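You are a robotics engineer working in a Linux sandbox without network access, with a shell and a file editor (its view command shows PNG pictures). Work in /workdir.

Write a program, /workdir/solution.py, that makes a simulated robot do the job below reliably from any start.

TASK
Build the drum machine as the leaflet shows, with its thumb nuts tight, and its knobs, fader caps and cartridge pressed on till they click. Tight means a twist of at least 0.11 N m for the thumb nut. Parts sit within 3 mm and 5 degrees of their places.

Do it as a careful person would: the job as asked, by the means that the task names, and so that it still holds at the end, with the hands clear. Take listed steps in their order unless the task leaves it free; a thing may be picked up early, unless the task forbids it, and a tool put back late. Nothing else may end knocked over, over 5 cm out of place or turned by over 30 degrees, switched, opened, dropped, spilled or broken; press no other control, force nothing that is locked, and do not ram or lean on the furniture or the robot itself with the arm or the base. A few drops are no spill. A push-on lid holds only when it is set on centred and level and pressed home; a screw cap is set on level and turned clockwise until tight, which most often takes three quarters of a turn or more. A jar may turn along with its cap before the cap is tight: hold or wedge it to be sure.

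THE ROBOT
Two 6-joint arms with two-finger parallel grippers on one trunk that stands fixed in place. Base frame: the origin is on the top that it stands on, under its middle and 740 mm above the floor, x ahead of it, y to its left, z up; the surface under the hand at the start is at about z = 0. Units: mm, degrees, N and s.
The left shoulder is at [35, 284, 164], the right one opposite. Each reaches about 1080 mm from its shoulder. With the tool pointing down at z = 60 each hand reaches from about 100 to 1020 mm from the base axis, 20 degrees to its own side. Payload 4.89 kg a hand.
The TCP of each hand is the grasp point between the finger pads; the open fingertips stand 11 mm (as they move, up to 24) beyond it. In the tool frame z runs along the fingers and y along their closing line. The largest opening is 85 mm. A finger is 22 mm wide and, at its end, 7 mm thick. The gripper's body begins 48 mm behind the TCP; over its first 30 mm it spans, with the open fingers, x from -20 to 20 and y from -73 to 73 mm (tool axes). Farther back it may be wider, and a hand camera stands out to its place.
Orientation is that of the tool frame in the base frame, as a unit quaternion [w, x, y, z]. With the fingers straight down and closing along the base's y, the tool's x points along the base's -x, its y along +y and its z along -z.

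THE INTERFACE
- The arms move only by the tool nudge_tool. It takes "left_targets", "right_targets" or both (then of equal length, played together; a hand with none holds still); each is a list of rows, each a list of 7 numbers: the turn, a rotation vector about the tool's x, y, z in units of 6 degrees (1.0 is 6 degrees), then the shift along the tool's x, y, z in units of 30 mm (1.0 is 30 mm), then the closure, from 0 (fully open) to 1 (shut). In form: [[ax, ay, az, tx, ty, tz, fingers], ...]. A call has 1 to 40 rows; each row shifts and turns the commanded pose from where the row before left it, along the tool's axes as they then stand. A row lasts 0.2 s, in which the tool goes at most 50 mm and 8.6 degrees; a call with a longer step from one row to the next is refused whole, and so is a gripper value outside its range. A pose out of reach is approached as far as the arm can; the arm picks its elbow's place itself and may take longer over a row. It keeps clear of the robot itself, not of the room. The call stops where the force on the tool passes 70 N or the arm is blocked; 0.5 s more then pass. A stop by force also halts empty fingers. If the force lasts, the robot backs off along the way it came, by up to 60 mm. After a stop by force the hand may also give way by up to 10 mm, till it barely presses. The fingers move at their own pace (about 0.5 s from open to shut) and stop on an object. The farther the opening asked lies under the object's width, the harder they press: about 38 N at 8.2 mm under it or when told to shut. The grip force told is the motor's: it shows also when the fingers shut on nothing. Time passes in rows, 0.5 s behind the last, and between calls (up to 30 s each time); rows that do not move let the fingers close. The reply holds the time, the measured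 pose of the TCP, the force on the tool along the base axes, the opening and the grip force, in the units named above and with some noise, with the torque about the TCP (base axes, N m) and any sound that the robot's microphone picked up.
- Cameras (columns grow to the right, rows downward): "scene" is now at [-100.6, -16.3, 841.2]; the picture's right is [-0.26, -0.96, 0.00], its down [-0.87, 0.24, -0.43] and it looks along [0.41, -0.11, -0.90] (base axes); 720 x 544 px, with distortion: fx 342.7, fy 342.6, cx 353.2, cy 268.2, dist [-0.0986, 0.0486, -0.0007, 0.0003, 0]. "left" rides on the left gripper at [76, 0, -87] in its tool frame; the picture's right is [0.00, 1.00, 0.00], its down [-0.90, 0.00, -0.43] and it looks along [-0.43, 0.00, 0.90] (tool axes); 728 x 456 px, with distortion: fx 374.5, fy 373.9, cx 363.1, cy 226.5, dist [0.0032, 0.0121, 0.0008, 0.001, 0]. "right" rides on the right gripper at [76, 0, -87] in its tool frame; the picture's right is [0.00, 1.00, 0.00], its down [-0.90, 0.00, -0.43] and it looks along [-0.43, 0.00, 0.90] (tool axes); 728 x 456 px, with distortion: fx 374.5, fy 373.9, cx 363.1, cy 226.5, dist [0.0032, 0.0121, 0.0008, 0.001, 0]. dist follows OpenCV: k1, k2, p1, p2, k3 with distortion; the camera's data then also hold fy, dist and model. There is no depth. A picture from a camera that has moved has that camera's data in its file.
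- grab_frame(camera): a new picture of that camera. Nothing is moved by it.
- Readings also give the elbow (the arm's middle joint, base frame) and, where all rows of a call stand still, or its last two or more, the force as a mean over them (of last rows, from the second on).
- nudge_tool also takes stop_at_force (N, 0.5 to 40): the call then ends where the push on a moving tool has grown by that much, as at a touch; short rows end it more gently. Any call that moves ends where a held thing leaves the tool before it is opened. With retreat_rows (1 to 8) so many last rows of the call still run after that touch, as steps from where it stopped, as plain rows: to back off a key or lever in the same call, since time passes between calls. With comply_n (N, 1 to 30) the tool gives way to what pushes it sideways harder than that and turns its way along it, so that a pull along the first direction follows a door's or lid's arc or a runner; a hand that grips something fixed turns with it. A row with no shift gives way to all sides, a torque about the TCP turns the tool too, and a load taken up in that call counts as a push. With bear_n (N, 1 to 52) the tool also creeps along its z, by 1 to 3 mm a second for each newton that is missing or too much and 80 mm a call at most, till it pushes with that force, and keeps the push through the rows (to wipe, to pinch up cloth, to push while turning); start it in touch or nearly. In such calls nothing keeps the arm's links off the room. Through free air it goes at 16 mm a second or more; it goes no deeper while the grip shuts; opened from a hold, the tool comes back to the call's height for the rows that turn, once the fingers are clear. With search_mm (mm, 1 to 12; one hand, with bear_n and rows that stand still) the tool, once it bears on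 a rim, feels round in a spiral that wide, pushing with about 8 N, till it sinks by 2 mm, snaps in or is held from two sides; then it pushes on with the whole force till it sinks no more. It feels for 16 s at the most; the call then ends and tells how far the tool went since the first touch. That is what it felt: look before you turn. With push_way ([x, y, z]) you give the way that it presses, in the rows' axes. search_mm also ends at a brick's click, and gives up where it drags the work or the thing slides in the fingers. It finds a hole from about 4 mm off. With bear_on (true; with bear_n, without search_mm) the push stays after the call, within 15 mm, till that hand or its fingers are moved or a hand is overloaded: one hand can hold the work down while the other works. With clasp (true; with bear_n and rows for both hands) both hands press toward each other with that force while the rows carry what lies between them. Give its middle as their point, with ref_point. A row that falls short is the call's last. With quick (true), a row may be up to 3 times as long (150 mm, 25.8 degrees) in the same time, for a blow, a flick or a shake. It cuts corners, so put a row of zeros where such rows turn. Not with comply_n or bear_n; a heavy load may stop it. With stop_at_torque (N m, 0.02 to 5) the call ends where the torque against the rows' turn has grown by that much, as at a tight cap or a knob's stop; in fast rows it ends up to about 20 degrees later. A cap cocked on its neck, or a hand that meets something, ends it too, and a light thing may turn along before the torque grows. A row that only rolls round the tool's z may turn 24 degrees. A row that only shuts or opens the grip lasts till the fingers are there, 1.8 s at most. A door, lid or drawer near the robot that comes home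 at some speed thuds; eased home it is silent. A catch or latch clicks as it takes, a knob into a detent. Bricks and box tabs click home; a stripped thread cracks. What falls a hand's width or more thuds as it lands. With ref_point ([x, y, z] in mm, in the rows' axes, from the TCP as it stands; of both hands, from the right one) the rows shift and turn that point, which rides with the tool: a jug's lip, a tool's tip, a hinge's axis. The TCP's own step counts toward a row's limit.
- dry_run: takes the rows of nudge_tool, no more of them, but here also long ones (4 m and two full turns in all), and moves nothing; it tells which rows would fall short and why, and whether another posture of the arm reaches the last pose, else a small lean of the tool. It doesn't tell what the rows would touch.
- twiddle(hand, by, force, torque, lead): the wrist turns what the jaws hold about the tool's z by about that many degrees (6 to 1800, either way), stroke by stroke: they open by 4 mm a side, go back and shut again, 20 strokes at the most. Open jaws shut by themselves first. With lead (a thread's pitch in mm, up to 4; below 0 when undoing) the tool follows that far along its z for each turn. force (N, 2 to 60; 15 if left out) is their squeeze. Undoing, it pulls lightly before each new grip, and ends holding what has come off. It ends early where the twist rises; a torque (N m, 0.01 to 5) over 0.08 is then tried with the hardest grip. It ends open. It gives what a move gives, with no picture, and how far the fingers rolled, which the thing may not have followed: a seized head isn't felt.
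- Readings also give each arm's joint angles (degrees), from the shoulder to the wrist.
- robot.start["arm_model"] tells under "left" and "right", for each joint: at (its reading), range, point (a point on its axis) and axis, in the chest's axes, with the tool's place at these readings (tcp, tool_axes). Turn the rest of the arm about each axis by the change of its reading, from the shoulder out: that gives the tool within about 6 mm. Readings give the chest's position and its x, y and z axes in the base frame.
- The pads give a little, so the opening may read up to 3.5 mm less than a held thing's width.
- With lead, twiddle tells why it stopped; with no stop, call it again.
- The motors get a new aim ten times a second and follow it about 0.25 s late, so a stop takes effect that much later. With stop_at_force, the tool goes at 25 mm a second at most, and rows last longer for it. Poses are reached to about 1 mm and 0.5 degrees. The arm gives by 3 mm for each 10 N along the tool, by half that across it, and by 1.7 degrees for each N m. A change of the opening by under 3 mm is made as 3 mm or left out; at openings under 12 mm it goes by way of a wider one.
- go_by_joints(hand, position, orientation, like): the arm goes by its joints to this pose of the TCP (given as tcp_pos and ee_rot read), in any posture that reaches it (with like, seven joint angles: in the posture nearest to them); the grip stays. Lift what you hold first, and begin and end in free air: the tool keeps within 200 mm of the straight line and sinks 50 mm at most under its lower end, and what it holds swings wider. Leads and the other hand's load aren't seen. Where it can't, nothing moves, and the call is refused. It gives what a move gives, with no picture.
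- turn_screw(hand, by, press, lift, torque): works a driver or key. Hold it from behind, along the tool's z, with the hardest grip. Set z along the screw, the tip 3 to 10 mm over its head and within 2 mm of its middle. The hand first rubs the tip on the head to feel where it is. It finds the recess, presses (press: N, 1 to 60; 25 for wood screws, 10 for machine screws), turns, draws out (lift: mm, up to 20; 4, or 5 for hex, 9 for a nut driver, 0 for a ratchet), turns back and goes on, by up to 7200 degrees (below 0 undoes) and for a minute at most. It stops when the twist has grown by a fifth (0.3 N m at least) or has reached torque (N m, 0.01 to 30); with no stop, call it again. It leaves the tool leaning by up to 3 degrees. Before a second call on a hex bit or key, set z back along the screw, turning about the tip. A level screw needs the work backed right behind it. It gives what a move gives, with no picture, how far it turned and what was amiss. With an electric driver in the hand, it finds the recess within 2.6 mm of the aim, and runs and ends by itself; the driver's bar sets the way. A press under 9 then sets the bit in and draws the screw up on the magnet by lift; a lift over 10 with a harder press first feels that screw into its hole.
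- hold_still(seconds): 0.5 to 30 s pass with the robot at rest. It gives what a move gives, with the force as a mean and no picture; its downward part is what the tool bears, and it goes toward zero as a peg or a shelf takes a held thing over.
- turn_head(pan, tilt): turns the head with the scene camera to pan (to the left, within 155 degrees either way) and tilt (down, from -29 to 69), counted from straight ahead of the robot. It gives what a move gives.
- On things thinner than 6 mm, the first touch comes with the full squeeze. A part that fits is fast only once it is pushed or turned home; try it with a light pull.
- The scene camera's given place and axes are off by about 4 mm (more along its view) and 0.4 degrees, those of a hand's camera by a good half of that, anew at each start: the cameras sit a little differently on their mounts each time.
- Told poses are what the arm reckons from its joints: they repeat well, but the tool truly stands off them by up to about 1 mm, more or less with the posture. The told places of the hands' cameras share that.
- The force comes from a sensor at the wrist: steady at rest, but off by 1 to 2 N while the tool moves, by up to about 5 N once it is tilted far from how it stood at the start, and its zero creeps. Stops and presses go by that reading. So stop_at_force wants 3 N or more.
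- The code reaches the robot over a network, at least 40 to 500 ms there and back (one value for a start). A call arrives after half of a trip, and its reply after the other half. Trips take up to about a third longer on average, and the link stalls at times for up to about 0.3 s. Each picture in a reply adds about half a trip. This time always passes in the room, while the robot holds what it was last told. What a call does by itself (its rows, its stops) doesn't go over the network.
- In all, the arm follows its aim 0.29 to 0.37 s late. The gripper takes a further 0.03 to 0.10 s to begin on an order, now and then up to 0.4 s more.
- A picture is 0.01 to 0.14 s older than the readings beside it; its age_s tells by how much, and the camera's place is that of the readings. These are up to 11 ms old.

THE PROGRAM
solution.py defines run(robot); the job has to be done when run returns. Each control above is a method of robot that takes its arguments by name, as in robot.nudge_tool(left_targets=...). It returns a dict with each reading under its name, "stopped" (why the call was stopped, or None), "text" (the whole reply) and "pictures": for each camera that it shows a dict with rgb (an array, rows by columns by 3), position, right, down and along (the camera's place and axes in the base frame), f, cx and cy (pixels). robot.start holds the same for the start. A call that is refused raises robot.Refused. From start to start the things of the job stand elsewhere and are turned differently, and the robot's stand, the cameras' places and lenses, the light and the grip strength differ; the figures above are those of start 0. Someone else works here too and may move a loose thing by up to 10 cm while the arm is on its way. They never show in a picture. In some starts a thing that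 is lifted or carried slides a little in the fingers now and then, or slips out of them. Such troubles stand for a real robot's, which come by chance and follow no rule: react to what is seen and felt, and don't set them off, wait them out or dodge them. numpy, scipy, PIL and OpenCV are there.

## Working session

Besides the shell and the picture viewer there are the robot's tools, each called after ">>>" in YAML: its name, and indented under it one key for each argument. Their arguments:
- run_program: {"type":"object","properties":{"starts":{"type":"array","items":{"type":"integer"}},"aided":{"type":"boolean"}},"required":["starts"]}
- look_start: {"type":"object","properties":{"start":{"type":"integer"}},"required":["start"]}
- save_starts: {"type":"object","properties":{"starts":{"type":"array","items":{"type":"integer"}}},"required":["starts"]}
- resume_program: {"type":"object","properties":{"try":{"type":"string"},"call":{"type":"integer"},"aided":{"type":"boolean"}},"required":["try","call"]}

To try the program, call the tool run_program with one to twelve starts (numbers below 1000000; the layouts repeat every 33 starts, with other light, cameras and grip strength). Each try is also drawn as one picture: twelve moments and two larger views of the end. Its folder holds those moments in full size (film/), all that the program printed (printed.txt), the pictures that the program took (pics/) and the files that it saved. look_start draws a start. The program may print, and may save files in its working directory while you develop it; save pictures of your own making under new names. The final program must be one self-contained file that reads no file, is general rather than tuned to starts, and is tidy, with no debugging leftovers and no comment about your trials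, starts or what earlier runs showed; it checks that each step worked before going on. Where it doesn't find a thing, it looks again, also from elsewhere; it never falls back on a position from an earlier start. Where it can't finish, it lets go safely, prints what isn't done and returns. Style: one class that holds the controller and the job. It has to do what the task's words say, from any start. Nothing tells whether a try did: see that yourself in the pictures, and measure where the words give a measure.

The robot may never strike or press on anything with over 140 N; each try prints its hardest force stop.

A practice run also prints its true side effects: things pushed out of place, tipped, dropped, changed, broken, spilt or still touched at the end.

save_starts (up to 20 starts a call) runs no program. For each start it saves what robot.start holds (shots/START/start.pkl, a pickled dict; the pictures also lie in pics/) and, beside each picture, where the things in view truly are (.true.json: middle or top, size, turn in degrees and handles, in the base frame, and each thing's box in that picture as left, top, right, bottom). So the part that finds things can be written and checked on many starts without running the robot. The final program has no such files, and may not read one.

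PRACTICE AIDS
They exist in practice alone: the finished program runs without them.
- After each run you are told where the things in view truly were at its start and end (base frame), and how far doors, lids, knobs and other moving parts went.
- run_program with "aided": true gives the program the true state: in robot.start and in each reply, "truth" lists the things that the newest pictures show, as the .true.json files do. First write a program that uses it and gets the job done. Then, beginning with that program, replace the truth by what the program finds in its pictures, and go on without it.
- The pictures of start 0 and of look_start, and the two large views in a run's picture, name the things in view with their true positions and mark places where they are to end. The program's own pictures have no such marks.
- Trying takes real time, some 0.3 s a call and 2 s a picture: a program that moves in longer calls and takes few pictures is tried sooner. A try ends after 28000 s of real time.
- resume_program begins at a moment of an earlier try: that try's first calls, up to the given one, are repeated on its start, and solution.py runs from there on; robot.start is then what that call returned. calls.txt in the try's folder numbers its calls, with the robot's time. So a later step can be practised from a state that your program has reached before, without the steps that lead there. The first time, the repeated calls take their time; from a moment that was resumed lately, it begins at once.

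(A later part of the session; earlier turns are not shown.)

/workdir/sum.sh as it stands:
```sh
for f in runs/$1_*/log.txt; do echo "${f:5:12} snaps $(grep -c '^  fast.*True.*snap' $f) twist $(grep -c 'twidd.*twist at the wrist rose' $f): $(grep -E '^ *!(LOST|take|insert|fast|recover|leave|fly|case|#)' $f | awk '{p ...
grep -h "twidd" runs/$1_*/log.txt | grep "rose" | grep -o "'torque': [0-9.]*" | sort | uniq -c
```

```bash
cd /workdir && sed -n 1,142p src/f_robot.py; grep -n -i "cartridge" src/[a-f]_*.py; sed -n 1,75p src/d_kit.py
```

```text
# ---------------------------------------------------------------- the controller and the job

SURVEY = (("right", 400, -270, 0), ("right", 330, -560, -90), ("right", 250, -190, 180),
          ("left", 400, 140, 0), ("left", 250, 150, 180))
SEARCH = (("right", 440, -40, 0), ("left", 440, 120, 40), ("right", 430, -400, -30), ("left", 380, 300, 0),
          ("right", 330, -120, 90), ("left", 300, 60, -90), ("right", 300, -700, -90), ("left", 240, 20, 0),
          ("right", 240, -120, 0), ("right", 400, -560, 0))


class DrumMachineBuilder:
    """Drives the two arms and builds the drum machine."""

    def __init__(self, robot):
        self.robot, self.reading, self.sounds = robot, robot.start, ""
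        self.aim = {hand: self.tool(hand) for hand in HANDS}
        self.opening = dict.fromkeys(HANDS, 85.0)
        self.mount, self.tints = dict.fromkeys(HANDS, MOUNT), {hand: [] for hand in HANDS}
        self.bare, self.clutter = np.zeros(MAP_SIZE, bool), np.zeros(MAP_SIZE, bool)
        self.case = self.panel = self.held = None
        self.case_seen = self.panel_on = False
        self.loose, self.fitted = [], []

    # ------------------------------------------------------------ moving

    def tool(self, hand):
        w, x, y, z = self.reading[hand + "_ee_rot"]
        pose = shift(*self.reading[hand + "_tcp_pos"])
        pose[:3, :3] = Rotation.from_quat([x, y, z, w]).as_matrix()
        return pose

    def width(self, hand):
        return self.reading[hand + "_width"]

    def listen(self, reading):
        self.reading = reading
        self.sounds += str(reading.get("heard", ""))

    def move(self, hand, poses, opening=None, step=45.0, angle=8.0, **options):
        """Moves through the poses and tells whether the hand got to the last one unhindered."""
        if opening is not None:
            self.opening[hand] = opening
        steps = steps_along(self.aim[hand], poses, step, angle) or [self.aim[hand]]
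        for first in range(0, len(steps), 39):
            path = [self.aim[hand], *steps[first:first + 39]]
            rows = [row_between(a, b, self.opening[hand]) for a, b in zip(path, path[1:] + path[-1:])]
            self.listen(self.robot.nudge_tool(**{hand + "_targets": rows}, **options))
            if not (self.reading["stopped"] or options or self.is_at(hand, path[-1], 2)):
                self.listen(self.robot.nudge_tool(**{hand + "_targets": rows[-1:] * 2}))
            if self.reading["stopped"] or "bear_n" in options or not self.is_at(hand, path[-1], 4):
                self.aim[hand] = self.tool(hand)
                return False
            self.aim[hand] = path[-1]
        return True

    def is_at(self, hand, pose, tolerance):
        return max(apart(pose, self.tool(hand))) < tolerance

    def grip(self, hand, opening):
        self.move(hand, [], opening)

    def feel(self, hand, goal, force=6.0, slack=0.0, step=5.0):
        """Goes slowly toward goal and tells whether it got there without a touch.

        A stop further than slack from the goal counts only if it comes again at the same place."""
        force += lean(goal) / 25
        left = np.inf
        for _ in range(4):
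            if self.move(hand, [goal], step=step, angle=2.0, stop_at_force=force):
                return True
            before, left = left, apart(goal, self.aim[hand])[0]
            if left < slack or before - left < 1.5:
                break
        return False

    def line_up(self, hand, goal):
        """Goes to goal by feel and takes out the sideways error that the joints leave."""
        if not self.feel(hand, goal):
            return False
        for _ in range(3):
            error = (goal - self.tool(hand))[:2, 3]
            if np.linalg.norm(error) < 0.25:
                break
            self.move(hand, [shift(*0.8 * error) @ self.aim[hand]])
        return True

    def rise(self, hand, height=CARRY):
        if self.aim[hand][2, 3] < height - 1:
            self.move(hand, [raised(self.aim[hand], 6), at_height(self.aim[hand], height)], step=25.0)

    def parked(self):
        return [hand for hand in HANDS if self.aim[hand][2, 3] > 500]

    def make_way(self, hand, poses, loads=()):
        """Parks the other arm where it is clear of this one at these poses, and of what it carries."""
        other = other_hand(hand)
        body = np.vstack([body_at(hand, [pose for pose in poses if arm_joints(hand, pose) is not None]), *loads])
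        merits = [min(gap(body, parked), 40) + 15 * (apart(self.aim[other], park)[0] < 10)
                  for park, parked in zip(PARKS[other], PARKED_BODIES[other])]
        park = PARKS[other][int(np.argmax(merits))]
        if apart(self.aim[other], park)[0] >= 10:
            self.rise(other)
            self.fly(other, park)

    def turn_back(self, hand, way, **pace):
        """Goes back along a way from where the hand has come to a stop on it."""
        self.move(hand, way[:max(nearest_on(way, self.aim[hand]), 1)][::-1], **pace)

    def fly(self, hand, goal, opening=None):
        """Goes through the air to goal and tells whether it got there with its load; if hindered, it turns back."""
        other, held = other_hand(hand), self.width(hand) if opening is None else 0.0
        way = way_through_air(hand, self.aim[hand], goal, self.room(), body_at(other, [self.aim[other]]))
        arrived = self.move(hand, way[1:], opening)
        if not (arrived or self.reading["stopped"]):
            arrived = self.move(hand, way[min(nearest_on(way, self.aim[hand]) + 1, len(way) - 1):])
        if self.width(hand) < held - 4:
            return False
        if not arrived:
            self.turn_back(hand, way)
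        return arrived

    def travel(self, hand, goal, opening=None, then=()):
        """Takes the hand to goal, with the other arm out of its way and clear of the poses that it then goes on to."""
        self.make_way(hand, [goal, at_height(goal, 280), *then, *(route(hand, self.aim[hand], goal) or [])])
        if not self.fly(hand, goal, opening):
            return False
        error = inverse(goal) @ self.tool(hand)
        self.aim[hand] = nudged(goal, 0.5 * np.r_[error[:3, 3], rotvec(error)])
        return True

    # ------------------------------------------------------------ seeing

    def look(self, hand):
        picture = self.robot.grab_frame(camera=hand)["pictures"][hand]
        tool = told_pose(picture) @ inverse(MOUNT)
        tool[:3, 3] = self.reading[hand + "_tcp_pos"]
        view = make_view(picture, tool @ self.mount[hand])
        view.tool, view.hidden = tool, covered(view, placed(tool, hand_blocks(self.width(hand))))
        weigh_colours(view, self.tints[hand])
        return view

src/a_geom.py:1:"""Builds the drum machine: pads, panel, thumb nuts, knobs, fader caps and cartridge, in the leaflet's order."""
src/d_kit.py:53:          "cartridge": [block(20, 5.3, 0, 46.3)]}
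src/d_kit.py:58:               "cartridge": [IN_HOLDER]}
src/d_kit.py:59:YAW_PERIOD = {"pad": 90, "knob": 1, "nut": 1, "cap": 360, "cartridge": 180}
src/d_kit.py:61:            "blue": ("pad", "knob"), "black": ("cap",), "orange": ("cartridge",)}
src/d_kit.py:159:                       for rest in ([STANDING] if kind == "cartridge" and blob.bare > 0.6 else AS_LAID_OUT[kind])]
src/d_kit.py:233:    return label_up([seen.view for seen in sights], pose) if kind == "cartridge" else pose, np.abs(fit.fun[:-1]).mean()
src/d_kit.py:237:    """The cartridge's pose with its top at the end where the label is, which shows on both broad faces."""
src/d_kit.py:244:    return max((pose, pose @ shift(z=length_of("cartridge")) @ turn(y=180)), key=paleness)
src/e_room.py:189:    "cartridge": SimpleNamespace(widths={1: 10}, middle=37, past=6, foot=28, period=180, rim=24, rest=3, snaps=True),
src/e_room.py:272:    with_holder = part.kind == "cartridge" and lean(part.pose) < 30 and part.pose[2, 3] < 10


# ---------------------------------------------------------------- the kit
# Case and panel share a frame: x along the long side, y to the back, z up from the underside.

COLOURS = ("red", "yellow", "green", "blue")
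COLUMNS = (-92.0, -48.0, -4.0, 40.0)
WELL_ROWS = (-11.0, -55.0)
POT_ROW = 50.0
STUDS = ((-130.0, 70.0), (130.0, -70.0), (130.0, 70.0), (-130.0, -70.0))
LEVERS = ((75.0, -45.0), (103.0, -20.0))
SOCKET = (84.0, 50.0)
BOARD, PANEL_SEAT, PANEL_THICKNESS, PITCH = 14.0, 34.0, 3.0, 0.8


def block(half_x, half_y, bottom, top, x=0.0, y=0.0):
    return np.array([(x + a * half_x, y + b * half_y, z) for z in (bottom, top) for a in (-1, 1) for b in (-1, 1)])


def drum(radius, bottom, top, x=0.0, y=0.0, count=24):
    return np.vstack([ring_edges(x, y, z, radius, count)[:, :3] for z in (bottom, top)])


CASE_EDGES = np.vstack(
    [ring_edges(x, y, BOARD, 9, 12) for x in COLUMNS for y in WELL_ROWS]
    + [frame_edges(x, y, 18.8, 16.5, 16.5) for x in COLUMNS for y in WELL_ROWS]
    + [frame_edges(-26, -33, 18.8, 87, 43)]
    + [frame_edges(x, POT_ROW, z, 8, 8, facing, 5) for x in COLUMNS for z, facing in ((14.4, 1), (27.7, -1))]
    + [frame_edges(x, -32, 27.6, 5, 32) for x, _ in LEVERS]
    + [line_edges((-140, side * 84.6, 33.8), (140, side * 84.6, 33.8), 28, (0, -side, 0)) for side in (-1, 1)]
    + [line_edges((side * 154.7, -80, 32.8), (side * 154.7, 80, 32.8), 16, (-side, 0, 0)) for side in (-1, 1)])
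PANEL_EDGES = np.vstack(
    [ring_edges(x, POT_ROW, PANEL_THICKNESS, 16, 24) for x in COLUMNS]
    + [frame_edges(x, 10, PANEL_THICKNESS, 18, 2) for x in COLUMNS]
    + [frame_edges(x, y, PANEL_THICKNESS, 15.1, 15.1, 1) for x in COLUMNS for y in WELL_ROWS]
    + [ring_edges(x, y, PANEL_THICKNESS, 3.25, 8, 1) for x, y in STUDS]
    + [frame_edges(x, -32, PANEL_THICKNESS, 2.6, 25.5, 1) for x, _ in LEVERS]
    + [frame_edges(*SOCKET, PANEL_THICKNESS, 22.1, 6.1, 1), frame_edges(0, 0, PANEL_THICKNESS, 145, 85, -1, 7, 0.35)])

# Where the case and the panel have the colours of parts.
CASE_MARKS = {colour: [block(8, 8, BOARD, 28, x, POT_ROW)] for x, colour in zip(COLUMNS, COLOURS)}
CASE_MARKS["yellow"] += ([drum(9, BOARD, BOARD, x, y) for x in COLUMNS for y in WELL_ROWS]
                         + [drum(6, BOARD, PANEL_SEAT, x, y) for x, y in STUDS])
HANDLES = [block(6, 34, 0, 36, x) for x in (-131, 131)]
PANEL_MARKS = {colour: [drum(16, 3, 3, x, POT_ROW), block(18, 2, 3, 3, x, 10)] for x, colour in zip(COLUMNS, COLOURS)}
PANEL_MARKS["black"] = HANDLES + [block(22, 6, 3, 3, *SOCKET)] + [block(2.6, 26, 3, 3, x, -32) for x, _ in LEVERS]

# Each part as convex blocks about its own axis, and the ways in which it can rest.
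SHAPES = {"pad": [block(15.7, 15.7, 0, 4), np.vstack([block(13.65, 13.65, 4, 26), block(11, 11, 5, 30)])],
          "knob": [np.vstack([drum(10.3, 0, 2), drum(8.6, 17, 18)[24:]])],
          "nut": [drum(9.3, 5.8, 15), drum(5.5, 0, 5.8)],
          "cap": [np.vstack([block(12, 7, 0, 10.4), block(9, 6, 11, 16.6)])],
          "cartridge": [block(20, 5.3, 0, 46.3)]}
STANDING = np.eye(4)
CAP_LYING = shift(y=8, z=7) @ turn(x=90)
IN_HOLDER = np.eye(4)
AS_LAID_OUT = {"pad": [STANDING], "knob": [STANDING], "nut": [STANDING], "cap": [CAP_LYING, STANDING],
               "cartridge": [IN_HOLDER]}
YAW_PERIOD = {"pad": 90, "knob": 1, "nut": 1, "cap": 360, "cartridge": 180}
KINDS_OF = {"red": ("pad", "knob"), "yellow": ("pad", "knob", "nut"), "green": ("pad", "knob"),
            "blue": ("pad", "knob"), "black": ("cap",), "orange": ("cartridge",)}
COMPASS = ring_edges(0, 0, 0, 1, 20)[:, :2]


# ---------------------------------------------------------------- finding things in a view

def find_unit(view, edges, height, floor=0.0, tipping=0.2):
    """The case or the panel that rests at floor, from two of its four coloured marks at this height; or None."""
    marks = []
    for x, colour in zip(COLUMNS, COLOURS):
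        for blob in blobs(view, colour):
            spot = on_level(view, blob.middle, height)[0]
            width = np.ptp(on_level(view, blob.hull, height)[:, :2] @ COMPASS.T, axis=0)
            if blob.bare < 0.5 and 10 < width.min() and width.max() < 44:
                marks.append((x, spot))
```

```bash
cd /workdir && grep -c . /dev/null; for f in runs/04[069]_*/log.txt runs/050_*/log.txt runs/038_*/log.txt; do grep -H "insert.*cartridge" $f | sed 's#runs/##;s#/log.txt##' ; done | awk '{print}' | cut -c1-130 | grep '!'; echo; for f in runs/04[069]_*/log.txt runs/050_*/log.txt runs/038_*/log.txt; do grep -H "insert.*cartridge" $f; done | wc -l;  cat runs/04[069]_*/log.txt runs/050_*/log.txt | grep "insert #" | awk '{print $1,$3,$4}' | sort | uniq -c
```

```text
0

59
      1 !insert pad False
     94 insert cap True
     47 insert cartridge True
    189 insert knob True
    187 insert nut True
    384 insert pad True
```

```bash
cd /workdir && cp solution.py final_051.py && cp -r src src_v8 && cat runs/04[069]_*/log.txt runs/050_*/log.txt runs/038_*/log.txt | grep "fast #" | awk '{print $1,$3,$4}' | sort | uniq -c; grep -H '!fast' runs/04[069]_*/log.txt runs/050_*/log.txt runs/038_*/log.txt; tail -32 runs/050_start160/log.txt | cut -c1-220; sed -n 178,236p src/e_room.py; ./build.sh dev
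```

```text
      1 !fast cartridge False
    116 fast cap True
     58 fast cartridge True
    233 fast knob True
    231 fast nut True
    478 fast pad True
runs/038_start103/log.txt:  !fast #568 cartridge False 13.3 
  fast #467 cap True -0.1 snap
   .468 nudge r  [297.3, -245.6, 139.8] F [0.4, 0.1, -0.7] w 0.0  
== 20 cartridge #468 t=1504 cpu=30
 take #468 orange cartridge right [ 453.9 -212.5    0.     0.     0.    95.4] cost 0  tool [ 0.  -0.  95.4]
   .469 nudge r  [454.5, -212.8, 139.6] F [-0.6, 0.1, -0.4] w 22.0  
   .470 look r
   .471 nudge r  [452.5, -212.2, 115.5] F [0.4, 0.2, -0.3] w 22.0  
   .472 nudge r {'stop_at_force': 6.0} [452.7, -211.9, 55.3] F [-0.3, 0.5, -0.2] w 22.0  
   .473 nudge r  [452.7, -211.9, 55.3] F [-0.2, 0.5, 0.1] w 10.1  
   .474 nudge r  [452.5, -211.9, 139.8] F [0.5, -0.2, -0.5] w 10.1  
   .475 nudge r  [366.6, -223.2, 139.8] F [1.0, 0.0, -0.2] w 10.1  
   .476 look r
  held #476 cartridge [-0.7 -0.  -2.4] [ 0.   0.3 -0. ] 0.89 48 []
   .477 nudge r  [366.6, -224.4, 119.4] F [0.2, -0.2, -0.1] w 10.1  
   .478 nudge r {'stop_at_force': 6.01} [366.8, -224.2, 104.1] F [-0.1, -0.3, -0.5] w 10.1  
   .479 nudge r  [366.1, -223.3, 104.3] F [0.3, -0.3, -0.7] w 10.1  
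   .480 nudge r  [366.1, -223.3, 104.3] F [0.2, -0.1, -0.7] w 10.1  
   .481 nudge r  [367.1, -223.3, 104.1] F [0.6, -0.4, -0.2] w 10.1  
   .482 nudge r {'stop_at_force': 5.01} [367.1, -222.7, 80.9] F [0.7, 0.6, -0.7] w 10.1 stopped in row 7 (right hand):  changed 
   .483 nudge r {'stop_at_force': 5.01} [366.9, -222.6, 79.3] F [1.0, 3.1, -0.5] w 10.1 stopped in row 3 (right hand):  changed 
   .484 nudge r {'stop_at_force': 5.01} [366.8, -222.7, 78.8] F [1.7, 3.7, -0.4] w 10.1 stopped in row 3 (right hand):  changed 
   .485 nudge r {'bear_n': 25, 'search_mm': 3} [367.7, -220.8, 65.3] F [-0.4, -0.2, 2.1] w 10.1 stopped in row 6 (right hand): it sank and be {'he right tool went since the first touch': '[1.0, 1.6, -12.7]', 'heard': 'sn
  insert #485 cartridge True [ 1.2  2.8 -3.1] snap case [ 313.6 -141.9    0.4  -88. ]
   .486 nudge r  [367.7, -220.8, 65.3] F [0.2, -0.1, 0.1] w 15.7  
   .487 nudge r  [367.7, -220.8, 65.3] F [0.7, 0.2, 0.1] w 15.7  
   .488 nudge r  [367.7, -223.4, 103.9] F [0.2, 0.2, -0.6] w 15.7  
   .489 nudge r  [367.7, -223.4, 103.9] F [0.3, 0.1, -1.1] w 0.0  
   .490 nudge r {'stop_at_force': 4.06} [367.7, -223.9, 83.7] F [0.0, -0.3, 0.6] w 0.0 stopped in row 7 (right hand):  changed 
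  fast #490 cartridge True -0.3 snap
   .491 nudge r  [367.0, -223.7, 140.3] F [0.6, 0.0, -0.5] w 0.0  
   .492 nudge r  [366.7, -223.9, 260.2] F [0.6, -0.2, -0.5] w 0.0  
END #492 t=1545

# ---------------------------------------------------------------- grips and fits
# For each kind: its width across each axis that it can be taken by, the height of the point to hold, how far the
# fingertips go past that point and how near they may come to its foot, the step of turn that leaves it alike, and
# how high over its seat it meets the rim of its fit and where it comes to rest without force.

KINDS = {
    "pad": SimpleNamespace(widths={0: 28}, middle=24, past=6, foot=13, period=90, rim=5, rest=0, snaps=False),
    "nut": SimpleNamespace(widths={0: 20}, middle=11, past=3, foot=3, period=20, rim=13, rest=5, snaps=False),
    "knob": SimpleNamespace(widths={0: 20}, middle=11, past=5, foot=5, period=20, rim=12, rest=1.6, snaps=True),
    "cap": SimpleNamespace(widths={0: 24, 1: 14}, middle=8, past=4, foot=3, period=180, rim=11, rest=1.2, snaps=True),
    "cartridge": SimpleNamespace(widths={1: 10}, middle=37, past=6, foot=28, period=180, rim=24, rest=3, snaps=True),
}


def alike(kind, pose):
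    """The poses in which a part of this kind has the same shape."""
    return [pose @ turn(z=yaw) for yaw in range(0, 360, KINDS[kind].period)]


def nearest_alike(kind, pose, other):
    if lean(pose) > 30:
        return pose
    if kind in ("knob", "nut"):
        return pose @ turn(z=heading(inverse(pose) @ other))
    return min(alike(kind, pose), key=lambda twin: apart(twin, other)[1])


def grip_at(pose, width, cost, play=4):
    """A way to hold a part: the tool's pose in its frame, its width there, a cost, and how much narrower it may be."""
    return SimpleNamespace(pose=pose, width=width, cost=cost, play=play)


def upright_grips(kind, tilts=(0, -12, 12, -24, 24, -36), back=0.0):
    """The ways to hold a standing part, so far back from its axis."""
    rule, grips = KINDS[kind], []
    for tilt, (axis, width), yaw in itertools.product(tilts, rule.widths.items(), range(0, 360, rule.period)):
        angle = np.radians(abs(tilt))
        past = min(rule.past, (rule.middle - rule.foot - 11 * np.sin(angle)) / np.cos(angle))
        pose = (flat(0, 0, yaw + 90 * (1 - axis), rule.middle) @ shift(back * np.sign(tilt)) @ DOWN @ turn(y=tilt)
                @ shift(z=past - tip_reach(width)))
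        grips.append(grip_at(pose, width, 0.7 * abs(tilt) + back))
    return grips


def tumbled_grips(kind, pose, slants=(0, -15, 15, -25, 25)):
    """The ways to hold a part that does not stand on its foot, with the fingers closing level and across its axis."""
    floor, level = corners_of(kind, pose)[:, 2].min(), np.degrees(np.arctan2(-pose[2, 0], pose[2, 1]))
    grips = []
    for yaw in level + np.arange(0, 360, 60) if YAW_PERIOD[kind] == 1 else range(0, 360, 90):
        frame = flat(0, 0, yaw + 90, max(11, KINDS[kind].middle - 6)) @ DOWN
        x, y, z, height = (pose @ frame)[2]
        width = round(np.ptp(corners_of(kind) @ frame[:3, 1]))
        for slant in slants if abs(y) < 0.4 else ():
            tool = frame @ turn(y=np.degrees(np.arctan2(-x, -z)) + slant)
            angle = np.radians(lean(pose @ tool))
            past = min(5.0, (height - floor - 2 - 11 * np.sin(angle)) / np.cos(angle))
            grips.append(grip_at(tool @ shift(z=past - tip_reach(width)), width, 0.2 * abs(slant) + 30 * abs(y), 6))
    return grips
```

>>> run_program:
  starts: [172,178,179]

```text
start 172: the program ran to its end; ended at 1638 s after 510 calls; force stops 0; side effects: none; picture: runs/052_start172/film.png
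truly, at the start (base frame, mm): drum machine case middle [325.0, -243.0, 25.0], turned -93.0 degrees; red pad middle [470.0, 163.0, 15.0], turned -109.0 degrees; red pad middle [52.0, 132.0, 15.0], turned -137.0 degrees; yellow pad middle [201.0, 154.0, 15.0], turned 156.0 degrees; yellow pad middle [177.0, 259.0, 15.0], turned -141.0 degrees; green pad middle [77.0, -124.0, 15.0], turned 155.0 degrees; green pad middle [142.0, -117.0, 15.0], turned 38.0 degrees; blue pad middle [265.0, 91.0, 15.0], turned 15.0 degrees; blue pad middle [474.0, -110.0, 15.0], turned -8.0 degrees; top panel middle [421.0, -595.0, 18.0], turned -68.0 degrees; thumb nut middle [136.0, -219.0, 8.0], turned -54.0 degrees; thumb nut middle [321.0, 159.0, 8.0], turned 177.0 degrees; thumb nut middle [492.0, 23.0, 8.0], turned 33.0 degrees; thumb nut middle [334.0, 47.0, 8.0], turned -51.0 degrees; red knob middle [557.0, 70.0, 9.0], turned -98.0 degrees; yellow knob middle [429.0, 76.0, 9.0], turned 113.0 degrees
truly, at the end (base frame, mm): drum machine case middle [323.0, -241.0, 25.0], turned -92.0 degrees; red pad middle [316.0, -149.0, 29.0], turned -92.0 degrees; red pad middle [272.0, -147.0, 29.0], turned -92.0 degrees; yellow pad middle [314.0, -193.0, 29.0], turned 178.0 degrees; yellow pad middle [270.0, -192.0, 29.0], turned 177.0 degrees; green pad middle [269.0, -235.0, 29.0], turned 88.0 degrees; green pad middle [312.0, -237.0, 29.0], turned -2.0 degrees; blue pad middle [266.0, -279.0, 29.0], turned -2.0 degrees; blue pad middle [311.0, -281.0, 29.0], turned -2.0 degrees; top panel middle [322.0, -241.0, 52.0], turned -92.0 degrees; thumb nut middle [258.0, -109.0, 44.0], turned -79.0 degrees; thumb nut middle [398.0, -114.0, 44.0], turned 99.0 degrees; thumb nut middle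 [388.0, -374.0, 44.0], turned -34.0 degrees; thumb nut middle [248.0, -369.0, 44.0], turned -115.0 degrees; red knob middle [376.0, -151.0, 47.0], turned -135.0 degrees; yellow knob middle [375.0, -195.0, 47.0], turned 80.0 degrees
The drum machine is built.

start 178: the program ran to its end; ended at 2060 s after 598 calls; force stops 0; side effects: none; picture: runs/052_start178/film.png
truly, at the start (base frame, mm): drum machine case middle [306.0, -269.0, 25.0], turned -92.0 degrees; red pad middle [366.0, -61.0, 15.0], turned -8.0 degrees; red pad middle [173.0, 164.0, 15.0], turned 90.0 degrees; yellow pad middle [455.0, -49.0, 15.0], turned 13.0 degrees; yellow pad middle [399.0, 111.0, 15.0], turned -101.0 degrees; green pad middle [146.0, -95.0, 15.0], turned -136.0 degrees; green pad middle [449.0, -258.0, 15.0], turned 135.0 degrees; blue pad middle [487.0, -133.0, 15.0], turned -110.0 degrees; blue pad middle [539.0, 45.0, 15.0], turned 143.0 degrees; top panel middle [110.0, -708.0, 18.0], turned -90.0 degrees; thumb nut middle [121.0, -173.0, 8.0], turned 169.0 degrees; thumb nut middle [107.0, -34.0, 8.0], turned -130.0 degrees; thumb nut middle [156.0, -8.0, 8.0], turned 166.0 degrees; thumb nut middle [214.0, -19.0, 8.0], turned -19.0 degrees; red knob middle [603.0, -26.0, 9.0], turned 77.0 degrees; yellow knob middle [284.0, -69.0, 9.0], turned -176.0 degrees
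truly, at the end (base frame, mm): drum machine case middle [305.0, -268.0, 25.0], turned -92.0 degrees; red pad middle [296.0, -176.0, 29.0], turned -2.0 degrees; red pad middle [253.0, -174.0, 29.0], turned 88.0 degrees; yellow pad middle [296.0, -220.0, 29.0], turned -2.0 degrees; yellow pad middle [252.0, -218.0, 29.0], turned -92.0 degrees; green pad middle [294.0, -263.0, 29.0], turned 178.0 degrees; green pad middle [250.0, -262.0, 29.0], turned 88.0 degrees; blue pad middle [249.0, -306.0, 29.0], turned -92.0 degrees; blue pad middle [293.0, -307.0, 29.0], turned 88.0 degrees; top panel middle [305.0, -268.0, 52.0], turned -92.0 degrees; thumb nut middle [370.0, -400.0, 44.0], turned 145.0 degrees; thumb nut middle [239.0, -135.0, 44.0], turned -155.0 degrees; thumb nut middle [379.0, -140.0, 44.0], turned 53.0 degrees; thumb nut middle [230.0, -395.0, 44.0], turned -56.0 degrees; red knob middle [358.0, -177.0, 47.0], turned 56.0 degrees; yellow knob middle [356.0, -221.0, 47.0], turned 172.0 degrees
The drum machine is built.

start 179: the program ran to its end; ended at 1574 s after 512 calls; force stops 0; side effects: none; picture: runs/052_start179/film.png
truly, at the start (base frame, mm): drum machine case middle [305.0, -236.0, 25.0], turned -99.0 degrees; red pad middle [148.0, 203.0, 15.0], turned -48.0 degrees; red pad middle [132.0, 135.0, 15.0], turned 56.0 degrees; yellow pad middle [343.0, 184.0, 15.0], turned 98.0 degrees; yellow pad middle [293.0, 11.0, 15.0], turned 18.0 degrees; green pad middle [464.0, -90.0, 15.0], turned -117.0 degrees; green pad middle [53.0, -140.0, 15.0], turned 14.0 degrees; blue pad middle [198.0, 82.0, 15.0], turned -23.0 degrees; blue pad middle [559.0, 127.0, 15.0], turned 75.0 degrees; top panel middle [377.0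, -619.0, 18.0], turned 162.0 degrees; thumb nut middle [462.0, -27.0, 8.0], turned 131.0 degrees; thumb nut middle [447.0, 55.0, 8.0], turned -33.0 degrees; thumb nut middle [562.0, 60.0, 8.0], turned -125.0 degrees; thumb nut middle [373.0, -23.0, 8.0], turned -143.0 degrees; red knob middle [209.0, -22.0, 9.0], turned -87.0 degrees; yellow knob middle [475.0, 154.0, 9.0], turned -21.0 degrees
truly, at the end (base frame, mm): drum machine case middle [304.0, -238.0, 25.0], turned -98.0 degrees; red pad middle [306.0, -146.0, 29.0], turned -98.0 degrees; red pad middle [263.0, -139.0, 29.0], turned -8.0 degrees; yellow pad middle [256.0, -182.0, 29.0], turned 82.0 degrees; yellow pad middle [299.0, -189.0, 29.0], turned -8.0 degrees; green pad middle [249.0, -227.0, 29.0], turned -98.0 degrees; green pad middle [293.0, -233.0, 29.0], turned -8.0 degrees; blue pad middle [287.0, -277.0, 29.0], turned -98.0 degrees; blue pad middle [243.0, -270.0, 29.0], turned -8.0 degrees; top panel middle [304.0, -238.0, 52.0], turned -98.0 degrees; thumb nut middle [215.0, -357.0, 44.0], turned 59.0 degrees; thumb nut middle [392.0, -120.0, 44.0], turned -87.0 degrees; thumb nut middle [354.0, -377.0, 44.0], turned 164.0 degrees; thumb nut middle [253.0, -100.0, 44.0], turned 172.0 degrees; red knob middle [366.0, -155.0, 47.0], turned -88.0 degrees; yellow knob middle [360.0, -198.0, 47.0], turned -56.0 degrees
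The drum machine is built.
```

```bash
cd /workdir && for s in 172 178 179; do echo "#### $s"; sed -n '/== 20/,$p' runs/052_start$s/log.txt | cut -c1-290; done; grep '!' runs/052_start178/log.txt | cut -c1-200
```

```text
#### 172
== 20 cartridge #487 t=1595 cpu=28
 take #487 orange cartridge left [ 475.6 -249.1    0.     0.     0.    83.5] cost 0  tool [ 0.  -0.  83.5]
   .488 nudge l  [476.1, -249.3, 140.0] F [-0.3, -0.1, 0.4] w 22.0  
   .489 look l
   .490 nudge l  [477.6, -245.6, 115.8] F [0.2, -0.3, 0.4] w 22.0  
   .491 nudge l {'stop_at_force': 6.0} [477.8, -246.1, 55.5] F [0.4, -0.4, 0.6] w 22.0  
   .492 nudge l  [477.8, -246.1, 55.5] F [0.0, -0.5, 0.9] w 10.0  
   .493 nudge l  [477.6, -245.8, 140.2] F [0.3, -0.4, -0.3] w 10.0  
   .494 nudge l  [368.1, -327.1, 139.5] F [0.1, 0.1, 0.2] w 10.0  
   .495 look l
  held #495 cartridge [-0.2  0.2 -2.3] [-0.1  0.6  0. ] 0.96 51 []
   .496 nudge l  [368.4, -327.3, 120.1] F [0.4, -0.2, 0.9] w 10.0  
   .497 nudge l {'stop_at_force': 6.01} [368.2, -327.3, 104.7] F [0.3, 0.2, 0.8] w 10.0  
   .498 nudge l  [369.1, -327.8, 104.6] F [0.2, -0.1, 1.1] w 10.0  
   .499 nudge l  [369.1, -327.8, 104.7] F [0.2, -0.1, 0.9] w 10.0  
   .500 nudge l  [369.1, -327.8, 104.7] F [0.5, -0.1, 0.8] w 10.0  
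   .501 nudge l {'stop_at_force': 5.01} [369.3, -325.7, 80.8] F [1.3, 2.9, -1.2] w 10.0 stopped in row 7 (left hand):  changed  
   .502 nudge l {'stop_at_force': 5.01} [369.4, -325.9, 79.6] F [1.0, 2.8, -0.7] w 10.0 stopped in row 3 (left hand):  changed  
   .503 nudge l {'bear_n': 25, 'search_mm': 3} [369.8, -324.7, 65.2] F [1.2, 0.2, 2.6] w 10.0 stopped in row 6 (left hand): it sank and bea {'the left tool went since the first touch': '[0.2, 1.2, -13.1]', 'heard': 'snap'}
  insert #503 cartridge True [ 0.9  2.8 -3. ] snap case [ 322.8 -241.3    0.   -92.6]
   .504 nudge l  [369.8, -324.7, 65.2] F [0.6, -0.1, 0.4] w 15.9  
   .505 nudge l  [369.8, -324.7, 65.2] F [0.7, -0.1, 0.7] w 15.9  
   .506 nudge l  [368.5, -327.1, 103.4] F [0.3, 0.3, -0.2] w 15.9  
   .507 nudge l  [368.5, -327.1, 103.3] F [0.4, 0.3, 0.0] w 0.0  
   .508 nudge l {'stop_at_force': 4.02} [368.5, -327.2, 83.9] F [0.2, -0.2, 2.2] w 0.0 stopped in row 7 (left hand):  changed  
  fast #508 cartridge True 0.5 snap
   .509 nudge l  [368.7, -327.2, 140.0] F [0.2, -0.1, -0.1] w 0.0  
   .510 nudge l  [368.7, -327.6, 259.9] F [0.1, -0.3, -0.2] w 0.0  
END #510 t=1638
#### 178
== 20 cartridge #574 t=2006 cpu=49
 take #574 orange cartridge right [ 444.4 -425.     0.     0.     0.    98.2] cost 4  tool [ 0.  -0.  98.2]
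   .575 nudge l  [159.2, 225.1, 606.9] F [0.2, -0.3, -0.1] w 0.0  
   .576 nudge r  [443.6, -425.3, 139.1] F [1.1, 1.3, 0.8] w 22.4  
   .577 look r
   .578 nudge r  [441.7, -427.2, 114.4] F [0.7, 0.3, 0.5] w 22.4  
   .579 nudge r {'stop_at_force': 6.0} [441.7, -427.2, 54.8] F [1.1, 0.9, 0.8] w 22.4  
   .580 nudge r  [441.7, -427.3, 54.9] F [1.3, 0.8, 0.5] w 10.0  
   .581 nudge r  [441.3, -427.1, 139.1] F [0.7, 0.5, -0.1] w 10.0  
   .582 nudge r  [352.2, -353.8, 138.5] F [0.9, 0.4, 0.3] w 10.0  
   .583 look r
  held #583 cartridge [-0.5 -0.2 -2.3] [ 0.   0.4 -0. ] 0.94 51 []
   .584 nudge r  [351.3, -353.6, 119.5] F [1.1, 1.0, 0.1] w 10.0  
   .585 nudge r {'stop_at_force': 6.01} [352.4, -353.9, 103.2] F [1.4, 0.7, 0.6] w 10.0  
   .586 nudge r  [351.5, -353.4, 103.2] F [1.0, 1.0, 0.6] w 10.0  
   .587 nudge r  [352.5, -354.0, 103.1] F [1.4, 0.9, 1.6] w 10.0  
   .588 nudge r  [353.0, -353.0, 103.0] F [0.4, 0.7, 1.4] w 10.0  
   .589 nudge r {'stop_at_force': 5.01} [352.0, -352.1, 81.8] F [1.3, 2.8, 1.0] w 10.0 stopped in row 7 (right hand):  changed 
   .590 nudge r {'stop_at_force': 5.01} [352.3, -352.1, 81.2] F [0.8, 2.0, 1.0] w 10.0 stopped in row 2 (right hand):  changed 
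   .591 nudge r {'bear_n': 25, 'search_mm': 3} [352.5, -351.2, 64.4] F [1.2, 1.2, 2.9] w 10.0 stopped in row 6 (right hand): it sank and be {'he right tool went since the first touch': '[-0.2, 0.9, -16.8]', 'heard': 'snap'}
  insert #591 cartridge True [ 0.3  2.4 -3.4] snap case [ 304.6 -268.1    0.3  -91.7]
   .592 nudge r  [352.5, -351.2, 64.4] F [0.5, 1.2, 1.0] w 16.0  
   .593 nudge r  [352.5, -351.2, 64.4] F [0.7, 1.0, 0.8] w 16.0  
   .594 nudge r  [352.2, -353.7, 103.4] F [0.7, 0.7, 0.9] w 16.0  
   .595 nudge r  [352.2, -353.7, 103.3] F [0.8, 0.6, 1.1] w 0.0  
   .596 nudge r {'stop_at_force': 4.03} [351.8, -353.3, 83.8] F [0.1, 0.8, 2.3] w 0.0 stopped in row 7 (right hand):  changed 
  fast #596 cartridge True 0.1 snap
   .597 nudge r  [351.5, -353.3, 139.9] F [1.0, 0.6, 0.6] w 0.0  
   .598 nudge r  [351.9, -353.7, 259.9] F [0.0, 1.1, 1.0] w 0.0  
END #598 t=2060
#### 179
== 20 cartridge #489 t=1538 cpu=28
 take #489 orange cartridge left [ 462.4 -272.3    0.     0.     0.   104.9] cost 0  tool [  0.   -0.  -75.1]
   .490 nudge l  [463.0, -272.9, 139.8] F [0.3, -0.2, -0.2] w 22.0  
   .491 look l
   .492 nudge l  [462.7, -270.2, 115.0] F [0.2, 0.0, -0.4] w 22.0  
   .493 nudge l {'stop_at_force': 6.0} [462.7, -270.3, 54.5] F [-0.2, -0.2, -0.2] w 22.0  
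   .494 nudge l  [462.8, -270.3, 54.6] F [0.2, -0.4, 0.1] w 10.0  
   .495 nudge l  [462.9, -270.4, 139.1] F [-0.2, 0.1, -0.8] w 10.0  
   .496 nudge l  [342.7, -327.2, 139.1] F [0.5, 0.1, -0.7] w 10.0  
   .497 look l
  held #497 cartridge [-0.  -0.1 -1.8] [ 0.   0.7 -0. ] 0.89 48 []
   .498 nudge l  [342.9, -327.5, 120.0] F [-0.2, -0.2, -0.4] w 10.0  
   .499 nudge l {'stop_at_force': 6.01} [343.0, -327.3, 103.0] F [0.3, -0.1, -0.6] w 10.0  
   .500 nudge l  [343.1, -327.3, 103.1] F [0.2, -0.2, -0.5] w 10.0  
   .501 nudge l  [342.4, -328.3, 102.9] F [0.1, -0.2, -0.6] w 10.0  
   .502 nudge l  [342.8, -327.4, 103.0] F [0.3, -0.2, -0.6] w 10.0  
   .503 nudge l {'stop_at_force': 5.01} [342.2, -328.0, 80.9] F [-2.1, -1.2, -0.6] w 10.0 stopped in row 7 (left hand):  changed  
   .504 nudge l {'stop_at_force': 5.01} [342.1, -327.9, 81.0] F [0.4, -0.1, -0.4] w 10.0 stopped in row 3 (left hand):  changed  
   .505 nudge l {'bear_n': 25, 'search_mm': 3} [341.7, -328.6, 64.7] F [0.2, -0.6, 1.5] w 10.0 stopped in row 6 (left hand): it sank and bea {'the left tool went since the first touch': '[-0.2, -0.3, -13.3]', 'heard': 'snap'}
  insert #505 cartridge True [-1.1 -1.  -2.4] snap case [ 305.3 -237.6   -0.2  -98.2]
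   .506 nudge l  [341.7, -328.5, 64.2] F [0.4, 0.0, -0.6] w 15.5  
   .507 nudge l  [341.6, -328.5, 64.2] F [0.1, -0.1, -0.6] w 15.5  
   .508 nudge l  [342.8, -327.8, 102.7] F [0.2, -0.3, -0.6] w 15.5  
   .509 nudge l  [342.7, -327.8, 102.7] F [0.1, 0.0, -0.6] w 0.0  
   .510 nudge l {'stop_at_force': 4.01} [343.1, -328.0, 83.8] F [0.1, 0.0, 0.6] w 0.0 stopped in row 7 (left hand):  changed  
  fast #510 cartridge True 0.5 snap
   .511 nudge l  [343.0, -328.1, 139.8] F [0.4, -0.1, -0.5] w 0.0  
   .512 nudge l  [342.8, -328.0, 259.7] F [0.3, -0.1, -0.7] w 0.0  
END #512 t=1574
  !LOST #115 0.0 [146.7 -95.2  41.5   0.   -0.4 133.6]
  !take FAILED #117 40.0 seen True [146.4 -95.2   0.    0.    0.   43.8]
  !take FAILED #119 40.0 seen False [146.4 -95.2   0.    0.    0.   43.8]
  !scout #209 right [ 300.  -710.6  -90. ]
  !#249 nudge r  [156.7, -7.4, 138.3] F [-0.8, 0.7, 0.8] w 0.0 stopped in row 7 (right hand): the held thing left the tool; the commanded pose is now the measured one 
  !LOST #249 0.0 [156.7  -7.4 138.3  -0.1  -0.  170. ]
  !inspect #252-259 yellow nut [167.1   5.5   9. ] (array([161.8,   5.4,   9.8]), 'tilt 87 low 0.4') []
  !pick_up #264 left True w 19.6 19 cost 8 lean 25 -> 62 goal tilt 0
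  !inspect #272-279 yellow nut [342.7  50.7   9. ] (array([342.4,  50.6,   6.3]), 'tilt 2 low -0.5') []
  !recover #279 True t=696 cpu=29
  !#306 nudge l  [213.2, -18.9, 133.2] F [0.4, -0.3, -0.1] w 0.0 stopped in row 6 (left hand): the held thing left the tool; the commanded pose is now the measured one 
  !LOST #306 0.0 [213.2 -18.9 133.2   0.   -0.1 -29.7]
  !inspect #310-317 yellow nut [215.5 -20.    9. ] (array([214.5, -19.7,   6.1]), 'tilt 0 low -0.5') []
  !recover #317 True t=937 cpu=32
  !#482 nudge l  [310.7, -10.9, 87.5] F [-0.4, -4.9, -2.7] w 0.0 stopped in row 3 (left hand): the held thing left the tool; the commanded pose is now the measured one 
  !LOST #482 0.0 [ 310.7  -10.9   87.5    0.8   64.9 -149.2]
  !inspect #486-493 black cap [430.4  50.    9. ] (array([434. ,  51.8,   5.9]), 'tilt 88 low -1.5') []
  !pick_up #498 left True w 24.1 24 cost 6 lean 25 -> 63 goal tilt 0
  !inspect #506-513 black cap [329.8  -0.6   9. ] (array([330.4,  -0.5,   9.2]), 'tilt 1 low -0.5') []
  !recover #513 True t=1848 cpu=45
```

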